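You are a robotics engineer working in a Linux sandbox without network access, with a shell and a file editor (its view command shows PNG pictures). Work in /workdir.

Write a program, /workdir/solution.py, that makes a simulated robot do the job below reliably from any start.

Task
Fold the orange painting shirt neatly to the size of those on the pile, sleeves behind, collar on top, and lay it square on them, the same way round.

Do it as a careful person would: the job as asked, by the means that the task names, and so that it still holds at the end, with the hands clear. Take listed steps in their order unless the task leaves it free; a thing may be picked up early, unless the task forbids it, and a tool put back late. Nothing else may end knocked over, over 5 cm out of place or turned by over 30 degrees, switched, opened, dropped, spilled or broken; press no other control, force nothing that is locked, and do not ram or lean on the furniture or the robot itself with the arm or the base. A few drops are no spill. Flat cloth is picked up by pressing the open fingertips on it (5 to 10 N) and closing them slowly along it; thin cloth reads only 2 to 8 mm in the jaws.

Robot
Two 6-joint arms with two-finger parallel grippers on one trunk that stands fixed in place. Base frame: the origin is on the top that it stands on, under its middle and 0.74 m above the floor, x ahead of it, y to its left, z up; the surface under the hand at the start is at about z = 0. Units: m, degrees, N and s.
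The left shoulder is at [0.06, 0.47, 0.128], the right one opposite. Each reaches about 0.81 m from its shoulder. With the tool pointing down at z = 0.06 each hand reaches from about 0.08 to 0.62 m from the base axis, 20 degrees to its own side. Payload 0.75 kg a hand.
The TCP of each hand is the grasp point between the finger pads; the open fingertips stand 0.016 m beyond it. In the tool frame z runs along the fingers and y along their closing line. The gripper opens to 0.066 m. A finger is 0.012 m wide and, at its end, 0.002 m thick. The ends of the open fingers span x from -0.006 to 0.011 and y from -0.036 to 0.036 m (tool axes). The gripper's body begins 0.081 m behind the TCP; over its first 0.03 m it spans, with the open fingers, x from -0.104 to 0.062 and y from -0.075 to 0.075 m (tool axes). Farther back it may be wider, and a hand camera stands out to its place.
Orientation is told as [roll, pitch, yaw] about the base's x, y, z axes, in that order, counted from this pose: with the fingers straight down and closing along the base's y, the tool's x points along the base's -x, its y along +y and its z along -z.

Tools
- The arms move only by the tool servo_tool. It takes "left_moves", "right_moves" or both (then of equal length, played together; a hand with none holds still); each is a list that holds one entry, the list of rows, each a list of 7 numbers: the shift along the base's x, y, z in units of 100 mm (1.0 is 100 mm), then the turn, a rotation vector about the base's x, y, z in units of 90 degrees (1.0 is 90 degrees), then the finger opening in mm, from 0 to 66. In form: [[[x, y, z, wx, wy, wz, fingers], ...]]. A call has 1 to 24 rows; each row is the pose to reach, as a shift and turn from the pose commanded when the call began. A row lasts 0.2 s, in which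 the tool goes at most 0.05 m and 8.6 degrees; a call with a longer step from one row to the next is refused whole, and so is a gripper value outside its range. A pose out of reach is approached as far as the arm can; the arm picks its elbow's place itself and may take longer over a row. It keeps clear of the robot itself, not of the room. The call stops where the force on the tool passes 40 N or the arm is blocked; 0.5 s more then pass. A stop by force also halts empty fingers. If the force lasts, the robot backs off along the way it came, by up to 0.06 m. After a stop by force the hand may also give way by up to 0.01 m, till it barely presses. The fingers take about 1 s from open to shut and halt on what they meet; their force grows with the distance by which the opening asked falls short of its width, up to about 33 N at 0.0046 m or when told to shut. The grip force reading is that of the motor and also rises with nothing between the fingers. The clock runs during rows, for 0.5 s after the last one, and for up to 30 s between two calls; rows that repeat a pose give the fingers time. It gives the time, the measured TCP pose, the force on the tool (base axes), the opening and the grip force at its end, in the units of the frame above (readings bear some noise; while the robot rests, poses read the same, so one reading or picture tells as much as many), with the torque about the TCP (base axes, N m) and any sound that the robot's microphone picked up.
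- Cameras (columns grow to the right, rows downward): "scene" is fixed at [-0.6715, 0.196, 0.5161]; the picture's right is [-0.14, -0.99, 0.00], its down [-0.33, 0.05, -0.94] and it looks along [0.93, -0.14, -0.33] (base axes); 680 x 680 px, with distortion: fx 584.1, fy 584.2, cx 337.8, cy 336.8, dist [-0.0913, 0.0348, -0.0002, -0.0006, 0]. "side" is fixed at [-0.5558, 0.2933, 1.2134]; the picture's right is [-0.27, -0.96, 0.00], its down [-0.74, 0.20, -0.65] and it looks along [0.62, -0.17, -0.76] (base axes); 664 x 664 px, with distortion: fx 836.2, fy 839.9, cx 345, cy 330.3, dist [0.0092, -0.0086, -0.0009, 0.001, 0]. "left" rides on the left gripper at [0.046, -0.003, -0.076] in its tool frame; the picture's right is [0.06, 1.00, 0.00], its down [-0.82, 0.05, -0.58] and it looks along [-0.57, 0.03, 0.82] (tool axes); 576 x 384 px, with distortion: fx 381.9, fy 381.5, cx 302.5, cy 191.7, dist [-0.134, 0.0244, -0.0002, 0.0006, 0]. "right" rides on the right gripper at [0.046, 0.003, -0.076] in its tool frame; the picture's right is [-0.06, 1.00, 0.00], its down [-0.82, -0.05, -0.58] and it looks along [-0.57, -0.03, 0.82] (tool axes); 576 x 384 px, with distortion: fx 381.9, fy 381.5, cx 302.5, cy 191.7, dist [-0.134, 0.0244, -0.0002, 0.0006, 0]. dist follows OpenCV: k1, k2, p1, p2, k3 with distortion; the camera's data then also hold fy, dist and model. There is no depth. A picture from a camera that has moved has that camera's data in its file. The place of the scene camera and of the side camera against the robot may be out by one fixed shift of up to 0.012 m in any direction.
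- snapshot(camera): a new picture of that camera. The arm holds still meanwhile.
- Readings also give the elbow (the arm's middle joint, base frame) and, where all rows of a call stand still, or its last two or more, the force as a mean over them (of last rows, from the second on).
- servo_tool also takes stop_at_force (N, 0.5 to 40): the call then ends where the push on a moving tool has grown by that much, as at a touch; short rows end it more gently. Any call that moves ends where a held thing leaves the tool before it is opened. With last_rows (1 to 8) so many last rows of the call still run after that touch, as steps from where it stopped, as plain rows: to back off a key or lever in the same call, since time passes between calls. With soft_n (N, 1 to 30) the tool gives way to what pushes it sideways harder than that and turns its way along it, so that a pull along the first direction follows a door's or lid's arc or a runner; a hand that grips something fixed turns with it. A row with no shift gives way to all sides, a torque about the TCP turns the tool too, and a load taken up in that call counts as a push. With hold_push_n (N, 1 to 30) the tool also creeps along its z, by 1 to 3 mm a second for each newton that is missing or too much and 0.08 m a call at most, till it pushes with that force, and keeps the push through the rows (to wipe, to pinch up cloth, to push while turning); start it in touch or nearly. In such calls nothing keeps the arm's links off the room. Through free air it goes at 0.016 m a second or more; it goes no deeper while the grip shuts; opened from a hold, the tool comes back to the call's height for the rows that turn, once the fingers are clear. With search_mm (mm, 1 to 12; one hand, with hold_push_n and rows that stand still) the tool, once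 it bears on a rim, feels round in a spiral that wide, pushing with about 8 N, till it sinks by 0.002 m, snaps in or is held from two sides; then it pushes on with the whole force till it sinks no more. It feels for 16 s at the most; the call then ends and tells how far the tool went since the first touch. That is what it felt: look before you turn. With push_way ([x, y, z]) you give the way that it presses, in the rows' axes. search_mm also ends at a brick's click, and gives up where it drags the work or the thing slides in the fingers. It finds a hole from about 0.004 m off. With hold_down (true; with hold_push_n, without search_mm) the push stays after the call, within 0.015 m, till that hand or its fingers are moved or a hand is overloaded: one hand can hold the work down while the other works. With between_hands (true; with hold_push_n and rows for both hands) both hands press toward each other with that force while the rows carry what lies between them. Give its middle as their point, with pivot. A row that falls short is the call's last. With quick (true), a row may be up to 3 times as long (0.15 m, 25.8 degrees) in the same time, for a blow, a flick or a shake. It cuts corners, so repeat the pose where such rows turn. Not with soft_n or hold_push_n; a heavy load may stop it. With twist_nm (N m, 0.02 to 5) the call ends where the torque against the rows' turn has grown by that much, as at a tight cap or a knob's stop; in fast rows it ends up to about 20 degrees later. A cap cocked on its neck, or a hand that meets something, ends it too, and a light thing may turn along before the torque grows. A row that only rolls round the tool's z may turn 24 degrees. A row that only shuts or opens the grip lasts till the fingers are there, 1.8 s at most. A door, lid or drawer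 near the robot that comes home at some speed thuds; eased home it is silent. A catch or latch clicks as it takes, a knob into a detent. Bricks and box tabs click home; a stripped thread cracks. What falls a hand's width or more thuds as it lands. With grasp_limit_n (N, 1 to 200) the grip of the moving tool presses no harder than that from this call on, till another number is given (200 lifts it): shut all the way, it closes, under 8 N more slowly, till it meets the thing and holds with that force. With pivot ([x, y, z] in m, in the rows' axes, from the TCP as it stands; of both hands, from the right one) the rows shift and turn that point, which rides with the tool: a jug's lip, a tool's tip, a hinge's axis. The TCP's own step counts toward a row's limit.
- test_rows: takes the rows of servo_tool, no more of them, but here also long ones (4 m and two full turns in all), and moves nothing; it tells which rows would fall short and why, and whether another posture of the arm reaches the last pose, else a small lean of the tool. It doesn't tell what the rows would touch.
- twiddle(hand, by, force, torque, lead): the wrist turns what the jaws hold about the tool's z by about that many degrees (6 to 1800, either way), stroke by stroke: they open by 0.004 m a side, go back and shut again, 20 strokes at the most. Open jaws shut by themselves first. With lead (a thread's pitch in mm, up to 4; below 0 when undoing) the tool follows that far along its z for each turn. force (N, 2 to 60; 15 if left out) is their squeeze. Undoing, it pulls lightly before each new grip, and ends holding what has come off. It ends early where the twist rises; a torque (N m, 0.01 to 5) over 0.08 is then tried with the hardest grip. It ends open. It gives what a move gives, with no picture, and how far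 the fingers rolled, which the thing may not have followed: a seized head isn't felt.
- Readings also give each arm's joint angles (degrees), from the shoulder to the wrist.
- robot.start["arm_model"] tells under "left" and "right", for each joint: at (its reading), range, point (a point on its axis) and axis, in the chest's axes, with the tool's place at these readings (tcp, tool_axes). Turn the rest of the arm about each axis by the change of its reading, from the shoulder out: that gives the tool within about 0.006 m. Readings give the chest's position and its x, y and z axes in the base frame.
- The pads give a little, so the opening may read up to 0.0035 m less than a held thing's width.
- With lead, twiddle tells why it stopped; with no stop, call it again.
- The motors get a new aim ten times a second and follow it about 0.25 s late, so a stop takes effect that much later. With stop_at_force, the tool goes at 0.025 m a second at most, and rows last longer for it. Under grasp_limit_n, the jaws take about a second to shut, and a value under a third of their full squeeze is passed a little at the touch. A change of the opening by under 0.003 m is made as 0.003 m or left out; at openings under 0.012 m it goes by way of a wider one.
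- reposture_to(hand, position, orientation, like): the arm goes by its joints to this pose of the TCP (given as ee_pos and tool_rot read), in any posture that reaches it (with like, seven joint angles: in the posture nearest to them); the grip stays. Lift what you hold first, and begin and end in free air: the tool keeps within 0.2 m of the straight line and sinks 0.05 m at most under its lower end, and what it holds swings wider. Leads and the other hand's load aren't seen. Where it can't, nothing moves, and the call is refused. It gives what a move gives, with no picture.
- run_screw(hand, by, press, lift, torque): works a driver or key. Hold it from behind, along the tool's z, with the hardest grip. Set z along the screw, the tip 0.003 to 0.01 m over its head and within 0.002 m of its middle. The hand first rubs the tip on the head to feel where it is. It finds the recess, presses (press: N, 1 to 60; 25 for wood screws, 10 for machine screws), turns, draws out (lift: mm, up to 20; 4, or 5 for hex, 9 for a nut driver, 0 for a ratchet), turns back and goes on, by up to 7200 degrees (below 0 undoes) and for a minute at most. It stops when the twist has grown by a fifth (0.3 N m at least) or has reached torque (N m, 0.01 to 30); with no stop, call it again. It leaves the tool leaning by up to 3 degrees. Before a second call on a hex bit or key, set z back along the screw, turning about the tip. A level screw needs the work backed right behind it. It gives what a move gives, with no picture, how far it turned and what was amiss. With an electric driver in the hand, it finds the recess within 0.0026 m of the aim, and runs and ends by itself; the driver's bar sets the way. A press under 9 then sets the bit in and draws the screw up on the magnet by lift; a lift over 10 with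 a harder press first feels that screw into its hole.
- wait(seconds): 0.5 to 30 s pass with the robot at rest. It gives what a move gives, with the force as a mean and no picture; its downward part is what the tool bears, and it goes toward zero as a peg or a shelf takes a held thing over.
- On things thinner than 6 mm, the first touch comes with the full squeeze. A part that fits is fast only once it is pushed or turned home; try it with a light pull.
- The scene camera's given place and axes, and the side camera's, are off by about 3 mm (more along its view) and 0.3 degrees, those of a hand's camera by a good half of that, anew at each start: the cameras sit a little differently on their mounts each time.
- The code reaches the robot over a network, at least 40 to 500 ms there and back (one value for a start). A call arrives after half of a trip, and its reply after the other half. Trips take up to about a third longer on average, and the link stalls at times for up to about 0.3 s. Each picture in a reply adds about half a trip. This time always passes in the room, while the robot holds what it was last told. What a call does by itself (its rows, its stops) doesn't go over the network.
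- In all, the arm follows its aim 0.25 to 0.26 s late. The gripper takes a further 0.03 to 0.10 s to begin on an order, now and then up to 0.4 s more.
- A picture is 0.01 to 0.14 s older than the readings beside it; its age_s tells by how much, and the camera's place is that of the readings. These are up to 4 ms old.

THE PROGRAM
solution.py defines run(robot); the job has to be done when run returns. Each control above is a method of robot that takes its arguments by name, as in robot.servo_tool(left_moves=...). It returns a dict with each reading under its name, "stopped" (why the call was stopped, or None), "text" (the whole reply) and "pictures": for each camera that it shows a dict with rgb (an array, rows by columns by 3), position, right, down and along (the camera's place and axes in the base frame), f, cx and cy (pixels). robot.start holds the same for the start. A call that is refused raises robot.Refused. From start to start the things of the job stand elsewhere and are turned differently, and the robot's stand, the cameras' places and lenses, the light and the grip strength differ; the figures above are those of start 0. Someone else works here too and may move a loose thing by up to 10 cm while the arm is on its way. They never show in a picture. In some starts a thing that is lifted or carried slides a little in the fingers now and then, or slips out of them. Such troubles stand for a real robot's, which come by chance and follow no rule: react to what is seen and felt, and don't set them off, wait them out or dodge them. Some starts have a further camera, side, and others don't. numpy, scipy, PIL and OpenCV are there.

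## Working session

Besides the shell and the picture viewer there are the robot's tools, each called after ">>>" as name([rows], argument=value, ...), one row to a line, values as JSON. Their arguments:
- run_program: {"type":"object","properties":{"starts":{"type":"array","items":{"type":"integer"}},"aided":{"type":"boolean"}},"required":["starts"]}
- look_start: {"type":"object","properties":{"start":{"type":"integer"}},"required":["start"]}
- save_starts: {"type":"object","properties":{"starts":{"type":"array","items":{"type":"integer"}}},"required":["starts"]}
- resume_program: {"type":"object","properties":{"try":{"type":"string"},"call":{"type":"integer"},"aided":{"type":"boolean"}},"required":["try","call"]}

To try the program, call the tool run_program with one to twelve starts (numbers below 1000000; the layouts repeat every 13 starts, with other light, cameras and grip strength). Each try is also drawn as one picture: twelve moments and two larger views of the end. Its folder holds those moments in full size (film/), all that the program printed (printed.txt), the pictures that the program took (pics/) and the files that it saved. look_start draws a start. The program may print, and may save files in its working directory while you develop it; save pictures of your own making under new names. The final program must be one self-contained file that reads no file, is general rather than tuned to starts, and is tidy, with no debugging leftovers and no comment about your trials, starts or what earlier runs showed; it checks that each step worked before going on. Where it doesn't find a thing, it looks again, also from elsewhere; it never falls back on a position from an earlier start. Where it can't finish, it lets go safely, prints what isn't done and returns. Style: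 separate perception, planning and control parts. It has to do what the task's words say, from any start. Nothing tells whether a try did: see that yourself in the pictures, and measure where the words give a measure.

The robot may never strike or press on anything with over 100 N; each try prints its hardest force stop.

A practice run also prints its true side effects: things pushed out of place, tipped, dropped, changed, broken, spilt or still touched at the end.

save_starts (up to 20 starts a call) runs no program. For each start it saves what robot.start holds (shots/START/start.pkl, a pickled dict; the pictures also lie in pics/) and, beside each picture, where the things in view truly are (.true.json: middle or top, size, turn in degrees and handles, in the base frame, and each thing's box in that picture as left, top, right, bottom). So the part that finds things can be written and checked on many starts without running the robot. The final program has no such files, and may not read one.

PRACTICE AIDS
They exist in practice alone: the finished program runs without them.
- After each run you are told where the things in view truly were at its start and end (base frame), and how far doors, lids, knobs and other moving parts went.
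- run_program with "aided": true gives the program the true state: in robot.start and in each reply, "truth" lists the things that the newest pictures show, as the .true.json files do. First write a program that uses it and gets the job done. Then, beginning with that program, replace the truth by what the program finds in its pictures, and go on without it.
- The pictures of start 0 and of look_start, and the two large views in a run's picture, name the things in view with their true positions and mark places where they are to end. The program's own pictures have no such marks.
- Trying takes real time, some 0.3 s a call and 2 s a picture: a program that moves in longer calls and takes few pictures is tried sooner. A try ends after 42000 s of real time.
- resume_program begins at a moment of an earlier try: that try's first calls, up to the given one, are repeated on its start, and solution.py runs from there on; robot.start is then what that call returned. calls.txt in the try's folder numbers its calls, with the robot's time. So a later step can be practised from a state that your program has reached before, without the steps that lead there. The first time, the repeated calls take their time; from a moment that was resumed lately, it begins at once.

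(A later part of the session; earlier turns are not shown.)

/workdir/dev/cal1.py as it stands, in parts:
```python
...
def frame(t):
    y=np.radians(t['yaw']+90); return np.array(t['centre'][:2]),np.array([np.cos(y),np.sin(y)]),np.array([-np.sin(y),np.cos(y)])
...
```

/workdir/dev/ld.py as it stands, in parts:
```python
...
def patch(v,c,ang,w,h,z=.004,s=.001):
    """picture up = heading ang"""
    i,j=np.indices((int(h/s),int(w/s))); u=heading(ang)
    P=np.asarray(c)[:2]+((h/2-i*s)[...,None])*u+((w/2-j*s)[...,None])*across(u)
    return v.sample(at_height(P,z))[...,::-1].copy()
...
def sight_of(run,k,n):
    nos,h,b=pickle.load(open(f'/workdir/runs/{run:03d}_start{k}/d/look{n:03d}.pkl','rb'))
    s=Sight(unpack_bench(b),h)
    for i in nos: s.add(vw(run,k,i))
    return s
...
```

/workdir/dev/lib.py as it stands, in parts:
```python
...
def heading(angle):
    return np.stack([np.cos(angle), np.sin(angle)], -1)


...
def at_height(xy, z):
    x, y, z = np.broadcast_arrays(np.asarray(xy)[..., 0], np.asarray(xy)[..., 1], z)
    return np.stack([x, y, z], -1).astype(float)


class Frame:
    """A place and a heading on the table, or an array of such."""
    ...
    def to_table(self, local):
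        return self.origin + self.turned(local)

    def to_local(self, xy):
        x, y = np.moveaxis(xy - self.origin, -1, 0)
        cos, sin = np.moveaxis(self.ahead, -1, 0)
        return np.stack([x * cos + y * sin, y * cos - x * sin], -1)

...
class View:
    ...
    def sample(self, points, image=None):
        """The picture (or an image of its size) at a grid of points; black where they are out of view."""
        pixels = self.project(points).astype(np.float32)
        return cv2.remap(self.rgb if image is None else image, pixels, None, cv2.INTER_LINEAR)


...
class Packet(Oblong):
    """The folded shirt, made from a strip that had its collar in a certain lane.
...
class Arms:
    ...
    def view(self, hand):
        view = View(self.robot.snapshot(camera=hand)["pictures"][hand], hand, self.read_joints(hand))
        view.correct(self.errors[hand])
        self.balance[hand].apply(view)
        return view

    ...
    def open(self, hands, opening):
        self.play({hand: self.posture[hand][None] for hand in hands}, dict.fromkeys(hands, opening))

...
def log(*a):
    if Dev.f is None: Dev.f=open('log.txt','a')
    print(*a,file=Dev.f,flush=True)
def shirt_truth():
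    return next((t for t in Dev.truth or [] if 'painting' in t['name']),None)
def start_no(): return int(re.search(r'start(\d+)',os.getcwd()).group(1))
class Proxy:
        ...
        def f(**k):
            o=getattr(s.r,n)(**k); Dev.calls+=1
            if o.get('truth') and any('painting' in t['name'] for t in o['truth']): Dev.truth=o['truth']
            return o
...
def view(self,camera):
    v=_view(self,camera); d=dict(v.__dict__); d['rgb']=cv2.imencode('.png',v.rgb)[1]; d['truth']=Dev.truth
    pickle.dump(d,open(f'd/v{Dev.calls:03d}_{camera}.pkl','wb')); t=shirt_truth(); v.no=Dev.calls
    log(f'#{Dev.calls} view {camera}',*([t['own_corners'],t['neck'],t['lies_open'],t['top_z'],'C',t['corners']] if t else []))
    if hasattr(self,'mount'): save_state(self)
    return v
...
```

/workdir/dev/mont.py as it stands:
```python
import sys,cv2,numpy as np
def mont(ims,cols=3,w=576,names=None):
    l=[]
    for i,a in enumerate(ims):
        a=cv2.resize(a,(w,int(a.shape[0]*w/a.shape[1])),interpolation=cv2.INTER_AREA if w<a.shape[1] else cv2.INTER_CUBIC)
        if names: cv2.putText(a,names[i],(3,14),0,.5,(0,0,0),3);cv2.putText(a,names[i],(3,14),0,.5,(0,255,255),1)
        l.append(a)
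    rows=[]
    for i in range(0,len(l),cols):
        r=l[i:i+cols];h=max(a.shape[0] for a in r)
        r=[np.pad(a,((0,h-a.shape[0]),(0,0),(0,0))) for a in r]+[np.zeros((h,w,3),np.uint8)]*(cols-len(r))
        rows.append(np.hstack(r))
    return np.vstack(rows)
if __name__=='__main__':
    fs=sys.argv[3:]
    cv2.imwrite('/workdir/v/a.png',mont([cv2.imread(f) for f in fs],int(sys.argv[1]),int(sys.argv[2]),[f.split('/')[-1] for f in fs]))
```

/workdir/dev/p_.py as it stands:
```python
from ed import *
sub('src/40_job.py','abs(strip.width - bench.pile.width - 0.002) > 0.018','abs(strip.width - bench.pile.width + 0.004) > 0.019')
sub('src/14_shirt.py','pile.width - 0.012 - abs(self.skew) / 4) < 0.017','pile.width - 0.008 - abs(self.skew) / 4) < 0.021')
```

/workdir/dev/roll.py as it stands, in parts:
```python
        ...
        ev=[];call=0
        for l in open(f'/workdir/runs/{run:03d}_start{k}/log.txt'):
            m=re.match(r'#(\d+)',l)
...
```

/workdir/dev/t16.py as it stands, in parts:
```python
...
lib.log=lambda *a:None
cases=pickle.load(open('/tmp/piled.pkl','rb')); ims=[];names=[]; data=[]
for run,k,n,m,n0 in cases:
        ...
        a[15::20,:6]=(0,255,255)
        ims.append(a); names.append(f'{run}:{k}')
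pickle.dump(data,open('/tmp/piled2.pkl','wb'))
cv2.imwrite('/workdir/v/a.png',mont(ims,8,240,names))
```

View /workdir/v/a.png

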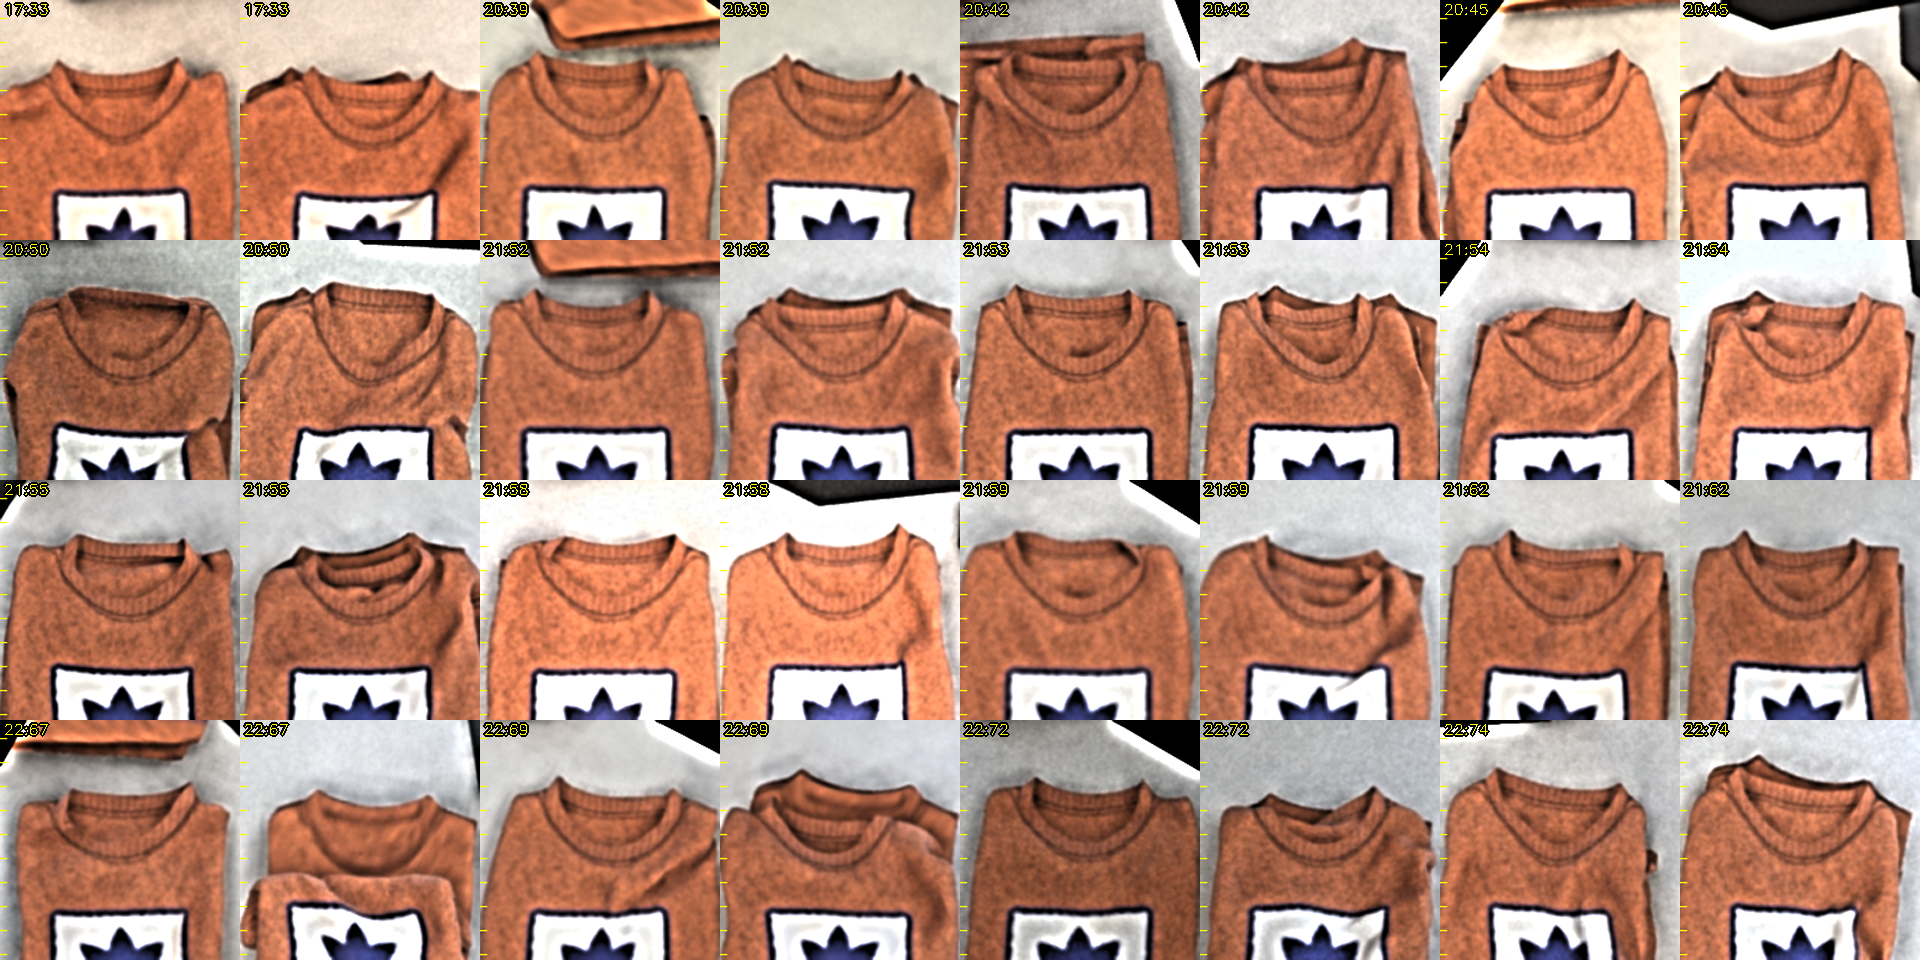

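```bash
cd /workdir/dev; cat t10.py; cat > t17.py <<'EOF'
from ld import *
import lib,re
lib.log=lambda *a:None
cases=pickle.load(open('/tmp/piled.pkl','rb')); data=pickle.load(open('/tmp/piled2.pkl','rb'))
T=lambda v: next(t for t in v.truth if 'painting' in t['name'])
for (run,k,n,m,n0),(_,_,v,c,v0,c0,p) in zip(cases,data):
    s=sight_of(run,k,m); P=Packet(s,c0,0)
    L=open(f'/workdir/runs/{run:03d}_start{k}/log.txt').read(); L=L[:L.index(f'#{n} view')]; i=L.rindex('MOVE carr'); l=L[i:].split('\n')[0]
    a=np.array(eval(l[l.index('from')+5:l.index(' to ')])); b=np.array(eval(l[l.index(' to ')+4:]))
    g=P.frame.to_local(a[:,:2]); t0,t=T(v0),T(v)
    w=re.findall(r'PINCH.* w ([\d.]+)',L[i:])
    ext=lambda t,f: (lambda C:np.r_[C.min(0),C.max(0)][[0,2,1,3]])(f.to_local(np.array(t['corners'])[:,:2]))
    F=Frame(p.frame.to_table([-p.tail,0]),p.frame.angle)
    print(run,k,k%13,f'L {P.length:.3f} st {g[:,0].mean():.3f} over {P.length-g[:,0].mean():.3f} z {b[0,2]-p.height:.3f} w',w,'hem',P.frame.to_local(np.array(t0['own_corners'])[:2,:2])[:,0].round(3),'neck',P.frame.to_local(np.array(t0['neck'][:2])).round(3),'->',F.to_local(np.array(t['neck'][:2])).round(3),'ext',ext(t0,P.frame).round(3),ext(t,F).round(3),'top',t0['top_z'],round(t['top_z']-p.height,3))
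print(t)
EOF
./py t17.py
```

```text
import re,sys,glob,numpy as np,ast
for f in sorted(glob.glob(f'/workdir/runs/{int(sys.argv[1]):03d}_*/log.txt')):
    last=None
    for l in open(f):
        if ' view ' in l and ' C ' in l:
            m=re.match(r'#(\d+) view \w+ (\[\[.*?\]\]) (\[.*?\]) (\S+) (\S+) C (\[\[.*\]\])',l); last=[np.array(ast.literal_eval(m.group(i))) for i in(2,3,5,6)]
        if l.startswith('BENCH'):
            m=re.search(r'\[\s*(\S+)\s+(\S+)\s*\] (\S+)',l); pc=np.array([float(m.group(1)),float(m.group(2))]); pa=np.radians(float(m.group(3)))
        if l.startswith(('PACKET','TOP')):
            if l[0]=='P':
                m=re.search(r'\[\s*(\S+)\s+(\S+)\s*\] (\S+) L (\S+) W (\S+)',l); o=np.array([float(m.group(1)),float(m.group(2))]); a=np.radians(float(m.group(3))); s=f'L {m.group(4)} W {m.group(5)}'
            else: a=pa; o=pc-.1145*np.array([np.cos(a),np.sin(a)]); s='on pile        '
            R=np.array([[np.cos(a),-np.sin(a)],[np.sin(a),np.cos(a)]]); loc=lambda P:(np.c_[(np.atleast_2d(P)[:,:2]-o)@R,np.atleast_2d(P)[:,2]]*1e3).round().astype(int)
            C=loc(last[3]); C=C[np.argsort(C[:,0])]
            print(f.split('start')[1][:-8],s,'neck',loc(last[1])[0],'corners',*C,'top',last[2],'neck-rear',loc(last[1])[0,0]-C[:2,0].mean())<string>:1: SyntaxWarning: 'list' object is not callable; perhaps you missed a comma?
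Traceback (most recent call last):
  File "/workdir/dev/t17.py", line 9, in <module>
    a=np.array(eval(l[l.index('from')+5:l.index(' to ')])); b=np.array(eval(l[l.index(' to ')+4:]))
                                                                       ~~~~^^^^^^^^^^^^^^^^^^^^^^^
  File "<string>", line 1, in <module>
TypeError: 'list' object is not callable
```

```bash
cd /workdir/dev; sed -i "s/^    a=np.array(eval.*/    a,b=[np.array(eval(x)) for x in re.findall(r'\\\\[\\\\[.*?\\\\]\\\\]',l)[:2]]/" t17.py; ./py t17.py
```

```text
17 33 7 L 0.230 st 0.154 over 0.076 z 0.028 w ['6.3', '5.3'] hem [0.173 0.182] neck [ 0.217 -0.014] -> [ 0.211 -0.023] ext [ 0.002  0.217 -0.104  0.094] [ 0.005  0.202 -0.118  0.103] top 0.043 0.056
20 39 0 L 0.236 st 0.141 over 0.094 z 0.028 w ['7.2', '6.8'] hem [0.178 0.162] neck [0.227 0.007] -> [0.207 0.01 ] ext [ 0.005  0.226 -0.093  0.094] [-0.009  0.205 -0.102  0.095] top 0.04 0.051
20 42 3 L 0.210 st 0.150 over 0.060 z 0.028 w ['8.9', '7.4'] hem [0.203 0.172] neck [ 0.189 -0.02 ] -> [ 0.19  -0.009] ext [-0.002  0.212 -0.09   0.092] [-0.02   0.196 -0.08   0.152] top 0.043 0.059
20 45 6 L 0.228 st 0.152 over 0.076 z 0.028 w ['8.5', '7.5'] hem [0.18  0.192] neck [ 0.22  -0.002] -> [ 0.219 -0.01 ] ext [ 0.005  0.237 -0.094  0.083] [ 0.016  0.229 -0.091  0.089] top 0.044 0.055
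20 50 11 L 0.214 st 0.154 over 0.060 z 0.028 w ['4.6', '7.8'] hem [0.164 0.176] neck [ 0.21  -0.007] -> [ 0.225 -0.016] ext [ 0.002  0.202 -0.089  0.084] [-0.01   0.203 -0.107  0.08 ] top 0.052 0.056
21 52 0 L 0.210 st 0.135 over 0.075 z 0.028 w ['7.3', '3.6'] hem [0.192 0.174] neck [0.201 0.002] -> [0.206 0.011] ext [-0.002  0.207 -0.088  0.098] [-0.011  0.198 -0.085  0.116] top 0.04 0.052
21 53 1 L 0.218 st 0.143 over 0.075 z 0.028 w ['6.5', '4.3'] hem [0.201 0.187] neck [0.212 0.021] -> [0.21  0.026] ext [ 0.004  0.203 -0.079  0.099] [ 0.01   0.207 -0.078  0.106] top 0.041 0.047
21 54 2 L 0.218 st 0.143 over 0.075 z 0.028 w ['7.6', '6.8'] hem [0.184 0.174] neck [0.211 0.005] -> [0.217 0.005] ext [ 0.004  0.209 -0.085  0.096] [ 0.008  0.218 -0.093  0.091] top 0.046 0.046
21 55 3 L 0.216 st 0.141 over 0.075 z 0.028 w ['5.9', '4.4'] hem [0.176 0.183] neck [ 0.212 -0.007] -> [ 0.193 -0.003] ext [ 0.     0.202 -0.103  0.093] [-0.032  0.204 -0.091  0.136] top 0.041 0.051
21 58 6 L 0.218 st 0.142 over 0.075 z 0.028 w ['6.1', '6.7'] hem [0.197 0.184] neck [ 0.213 -0.012] -> [ 0.221 -0.012] ext [ 0.003  0.203 -0.096  0.097] [ 0.015  0.212 -0.097  0.091] top 0.048 0.052
21 59 7 L 0.214 st 0.139 over 0.075 z 0.028 w ['6.1', '6.1'] hem [0.188 0.177] neck [0.211 0.002] -> [0.201 0.002] ext [-0.004  0.203 -0.099  0.097] [ 0.01   0.203 -0.109  0.092] top 0.042 0.057
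21 62 10 L 0.218 st 0.143 over 0.075 z 0.028 w ['6.4', '6.0'] hem [0.187 0.186] neck [ 0.204 -0.002] -> [ 0.21  -0.001] ext [-0.     0.203 -0.09   0.094] [ 0.007  0.212 -0.088  0.101] top 0.039 0.045
22 67 2 L 0.251 st 0.122 over 0.128 z 0.028 w ['5.2', '8.0'] hem [0.159 0.147] neck [ 0.233 -0.007] -> [0.097 0.004] ext [ 0.003  0.228 -0.089  0.086] [-0.027  0.146 -0.081  0.09 ] top 0.04 0.058
22 69 4 L 0.233 st 0.140 over 0.093 z 0.021 w ['5.5', '7.4'] hem [0.166 0.147] neck [ 0.225 -0.002] -> [0.199 0.022] ext [ 0.     0.221 -0.095  0.093] [-0.019  0.197 -0.103  0.106] top 0.04 0.052
22 72 7 L 0.225 st 0.148 over 0.077 z 0.021 w ['6.6', '6.3'] hem [0.165 0.163] neck [0.221 0.002] -> [0.197 0.006] ext [ 0.005  0.223 -0.096  0.09 ] [-0.004  0.206 -0.079  0.09 ] top 0.042 0.061
22 74 9 L 0.230 st 0.143 over 0.087 z 0.021 w ['7.0', '7.8'] hem [0.173 0.175] neck [0.222 0.008] -> [0.224 0.018] ext [ 0.003  0.213 -0.096  0.101] [ 0.001  0.222 -0.094  0.103] top 0.058 0.065
{'name': 'orange painting shirt', 'centre': [0.256, -0.284, 0.056], 'corners': [[0.169, -0.362, 0.059], [0.356, -0.387, 0.045], [0.383, -0.223, 0.043], [0.194, -0.165, 0.047]], 'top_z': 0.1, 'own_corners': [[0.341, -0.267, 0.047], [0.321, -0.368, 0.047], [0.231, -0.269, 0.051], [0.248, -0.312, 0.058]], 'lies_open': 0.28, 'neck': [0.382, -0.312, 0.043]}
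```

```bash
cd /workdir/dev; cat > t18.py <<'EOF'
from ld import *
import lib
data=pickle.load(open('/tmp/piled2.pkl','rb')); ims=[];names=[]
def neck_seam(view,chest,height):
    angles=np.radians(np.arange(90,271,1.0)); radii=np.arange(0.035,0.0951,0.001)
    xy=chest.to_table([0.165,0]+radii[:,None]*heading(angles)[:,None])
    shade=cv2.GaussianBlur(np.log(view.sample(at_height(xy,height))[...,0]+5.0),(0,0),0.6,sigmaY=1.5)
    groove=np.clip(np.minimum(shade[:,:-6],shade[:,6:])-shade[:,3:-3],-0.03,0.1)
    totals=[groove[0]]
    for row in groove[1:]:
        totals.append(row+ndimage.grey_dilation(totals[-1],structure=[-0.04,0,-0.04]))
    path=[np.argmax(totals[-1])]
    for total in totals[-2::-1]:
        jump=np.abs(np.arange(len(total))-path[-1]); path.append(np.argmax(total-0.04*jump**8))
    path=np.array(path[::-1]); i=np.arange(len(path))
    return xy[i,path+3],groove[i,path]
for run,k,v,c,v0,c0,p in data:
    out=f'{run}:{k}'
    for vv,cc,h in ((v0,c0,0),(v,c,p.height)):
        P,g=neck_seam(vv,cc,h+.02)
        a=patch(vv,cc.to_table([.13,0]),cc.angle,.18,.13,h+.02,.00075)
        L=cc.to_local(P); gs=ndimage.gaussian_filter1d(g,2)
        for (x,y),s in zip(L[::3],gs[::3]): cv2.circle(a,(int((.09-y)/.00075),int((.195-x)/.00075)),1,(0,255,0) if s>.025 else (255,0,0),-1)
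        ims.append(a); names.append(f'{run}:{k}')
        out+=' | '+' '.join(f'{x*1e3:3.0f}' for x in g[:180].reshape(-1,15).mean(1))+f' low {L[60:120,0].min():.3f}'
        if h: out+=f' pile {p.frame.to_local(P)[60:120,0].min():.3f} {p.frame.to_local(P)[np.r_[25:45,136:156],1].mean():.3f}'
    print(out)
cv2.imwrite('/workdir/v/a.png',mont(ims,8,240,names))
EOF
./py t18.py
```

```text
17:33 |  19  30  74  73  59  32  35  67  63  82  90  16 low 0.100 |  36  49  58  73  75  15  41  44  68  81  89  51 low 0.100 pile 0.119 -0.014
20:39 |  67  69  81  81  59  37  41  68  74  69  79  57 low 0.102 |  22  50  80  92  65  35  27  56  63  88  45  39 low 0.102 pile 0.109 0.006
20:42 |  30  57  77  68  51  52  51  74  80  81  85  65 low 0.105 |  30  33  50  82  70  44  45  55  74  91  92  58 low 0.098 pile 0.091 -0.008
20:45 |  31  43  82  95  65  53  57  76  93  97  69  71 low 0.101 |  28  24  88  89  42  40  61  67  82  78  89  77 low 0.098 pile 0.112 -0.010
20:50 |  73  83 100 100  74  61  79  72  90 100  76  54 low 0.100 |  89  81  92  89  83  61  47  55  72 100  97  56 low 0.098 pile 0.099 -0.018
21:52 |  35  53  86  69  43  49  58  79  73  85  91  27 low 0.105 |  33  52  70  80  60  49  65  73  82  95  85  31 low 0.102 pile 0.100 0.008
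21:53 |  60  77  95  96  75  79  82  92  98  99  93  88 low 0.103 |  78  60  80  90  60  40  61  88  90  98  65  88 low 0.100 pile 0.098 0.011
21:54 |  -5   2  82  94  88  60  71  73  80 100  96  44 low 0.096 |  46  33  91  96  65  57  71  77  80 100  97  63 low 0.102 pile 0.107 0.010
21:55 |  57  56 100  99  80  60  70  78  98 100  80  30 low 0.102 |  45  15  62  91  78  45  64  72  88  89  26  23 low 0.100 pile 0.108 -0.001
21:58 |  53  74  96  99  75  58  68  62  72  91  86  59 low 0.103 |  52  93  94  93  68  59  56  76  81  92  99  69 low 0.104 pile 0.114 -0.007
21:59 |  58  60  59  77  52  43  42  65  69  69  63  42 low 0.102 |  38  53  53  65  24  18  65  47  62  70  36  -2 low 0.106 pile 0.115 -0.004
21:62 |  57  78  88  89  70  50  60  65  76  87  70  52 low 0.101 |  48  91  90  92  57  34  42  66  76  98  71  44 low 0.103 pile 0.109 -0.005
22:67 |  -3  46  85  96  63  47  58  71  87  98  96  28 low 0.101 |   3  12  20  34  41  50  40  34  49  34  27  -6 low 0.089 pile 0.107 0.003
22:69 |  33  57  97  87  84  53  47  59  83  92  58  22 low 0.097 |   9  60  82  83  60  39  56  70  84  42  44  12 low 0.093 pile 0.111 0.018
22:72 |  65  45  81  93  62  42  45  66  79  85  57  30 low 0.102 |  -6  35  88  97  74  48  68  79  93  96  92  -1 low 0.098 pile 0.118 0.005
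22:74 |  58  90  82  85  57  48  58  77  99  90  73  11 low 0.099 |  55  88  97  95  62  35  54  95  95 100  79  53 low 0.100 pile 0.112 0.006
```

View /workdir/v/a.png

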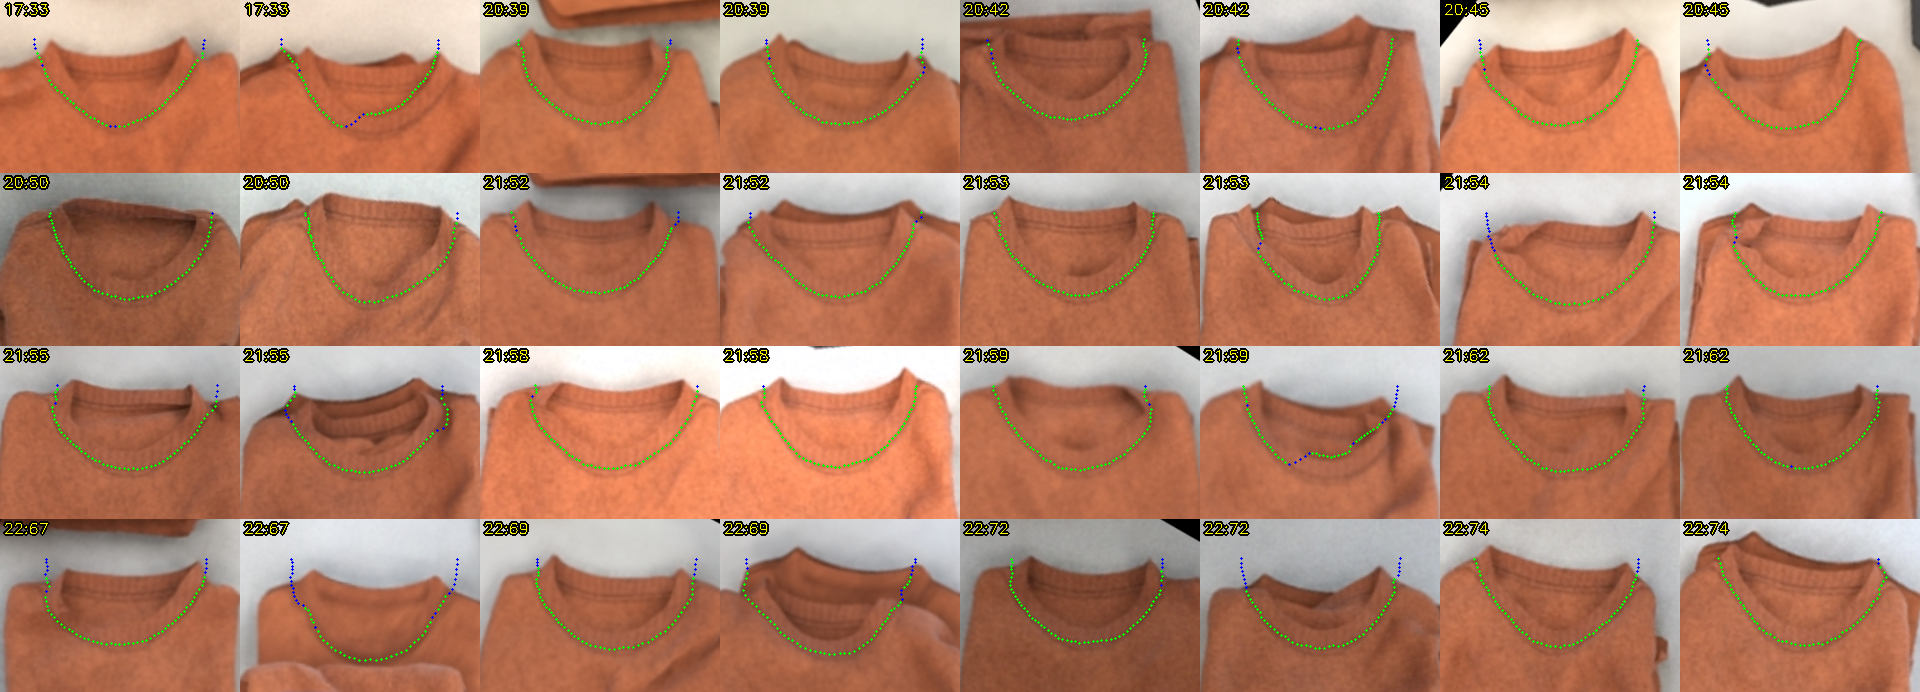

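```bash
cd /workdir/dev; cat pick.py; ls ../runs/02[12]_*/m*_ob.jpg | wc -l; cat > /tmp/t.py <<'EOF'
from ld import *
fs=sorted(glob.glob('/workdir/runs/022_*/m*_ob.jpg'))+sorted(glob.glob('/workdir/runs/021_*/m*_ob.jpg'))[:8]
cv2.imwrite('/workdir/v/a.png',mont([cv2.imread(f)[20:340,90:510] for f in fs],4,420,[f.split('/')[-2] for f in fs]))
EOF
cp /tmp/t.py p_.py; ./py p_.py
```

```text
import sys,glob,cv2,re,numpy as np
sys.path.insert(0,'/workdir/dev')
from mont import mont
run=int(sys.argv[1]); cols=int(sys.argv[2]); w=int(sys.argv[3]); pat=sys.argv[4]
fs=[f for k in sys.argv[5:] or ['*'] for f in sorted(glob.glob(f'/workdir/runs/{run:03d}_start{k}/m*.jpg')) if re.search(pat,f.split('/')[-1])]
cv2.imwrite('/workdir/v/a.png',mont([cv2.imread(f) for f in fs],cols,w,[f.split('start')[1].replace('/m',':')[:-4] for f in fs])); print(len(fs))
14
```

View /workdir/v/a.png

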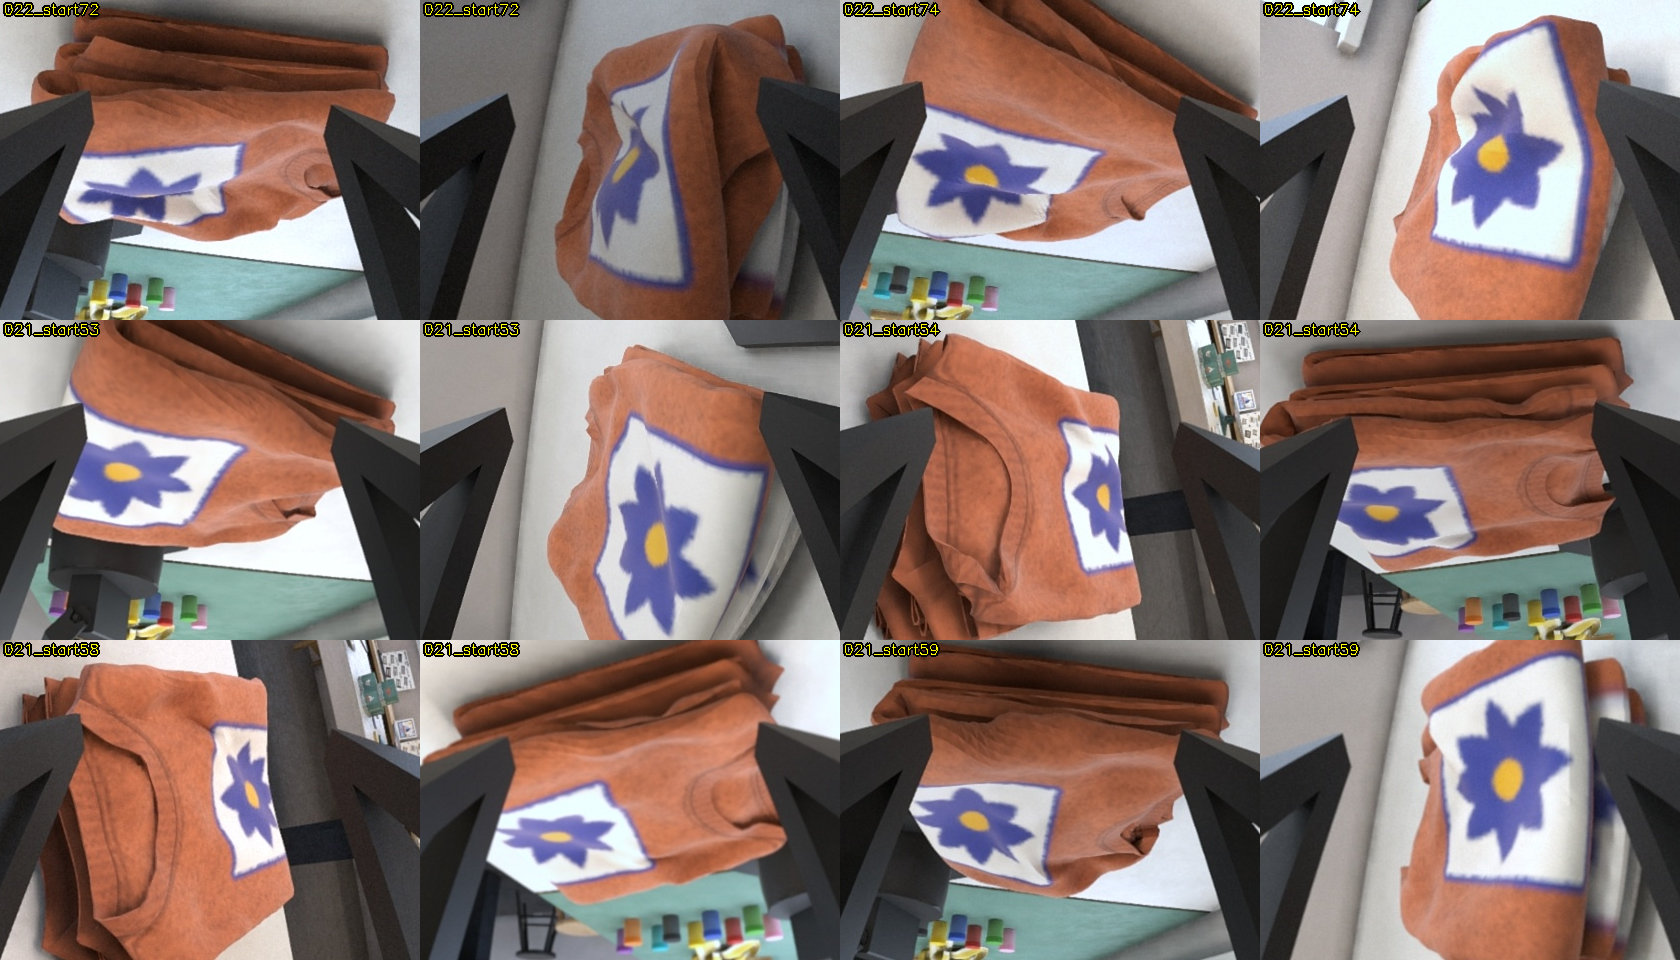

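```bash
cd /workdir/dev; cat > t19.py <<'EOF'
from ld import *
import lib
data=pickle.load(open('/tmp/piled2.pkl','rb'))
def neck(view,chest,height):
    rays=np.arange(0.0,0.085,0.001)[:,None]*heading(np.radians(np.arange(100,261)))[:,None]
    rgb=view.sample(at_height(chest.to_table([0.165,0]+rays),height))
    shade=cv2.GaussianBlur(np.log(rgb[...,0]+5.0),(0,0),0.6,sigmaY=1.5)
    grooves=np.clip(np.minimum(shade[:,45:-6],shade[:,51:])-shade[:,48:-3],-0.03,0.1)
    total=grooves[0]
    for row in grooves[1:]: total=row+ndimage.grey_dilation(total,structure=[-0.04,0,-0.04])
    d=np.median(shade[:,65:])-shade[:,10:50]
    return total.max()/len(grooves),*[(d>t).mean() for t in(.2,.3,.4)]
for run,k,v,c,v0,c0,p in data:
    a,b=np.array(neck(v0,c0,.02)),np.array(neck(v,c,p.height+.02)); print(run,k,a.round(3),b.round(3),(b[0]/a[0]).round(2))
EOF
./py t19.py
```

```text
17 33 [0.054 0.116 0.037 0.008] [0.053 0.077 0.041 0.018] 0.98
20 39 [0.061 0.119 0.05  0.014] [0.056 0.051 0.008 0.   ] 0.92
20 42 [0.062 0.082 0.018 0.004] [0.058 0.23  0.095 0.003] 0.93
20 45 [0.069 0.087 0.023 0.   ] [0.043 0.016 0.    0.   ] 0.63
20 50 [0.076 0.26  0.136 0.062] [0.044 0.007 0.    0.   ] 0.58
21 52 [0.064 0.335 0.034 0.013] [0.065 0.096 0.033 0.007] 1.03
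21 53 [0.083 0.113 0.027 0.007] [0.064 0.099 0.018 0.002] 0.77
21 54 [0.068 0.098 0.016 0.   ] [0.071 0.123 0.041 0.003] 1.04
21 55 [0.076 0.161 0.056 0.022] [0.057 0.591 0.334 0.112] 0.75
21 58 [0.072 0.044 0.012 0.002] [0.077 0.065 0.021 0.001] 1.06
21 59 [0.054 0.113 0.051 0.027] [0.038 0.309 0.121 0.017] 0.7
21 62 [0.068 0.046 0.014 0.005] [0.067 0.111 0.041 0.007] 0.98
22 67 [0.068 0.133 0.05  0.008] [0.022 0.    0.    0.   ] 0.32
22 69 [0.064 0.034 0.007 0.   ] [0.052 0.119 0.01  0.   ] 0.81
22 72 [0.062 0.119 0.052 0.013] [0.066 0.235 0.082 0.022] 1.07
22 74 [0.069 0.074 0.023 0.005] [0.073 0.11  0.064 0.023] 1.06
```

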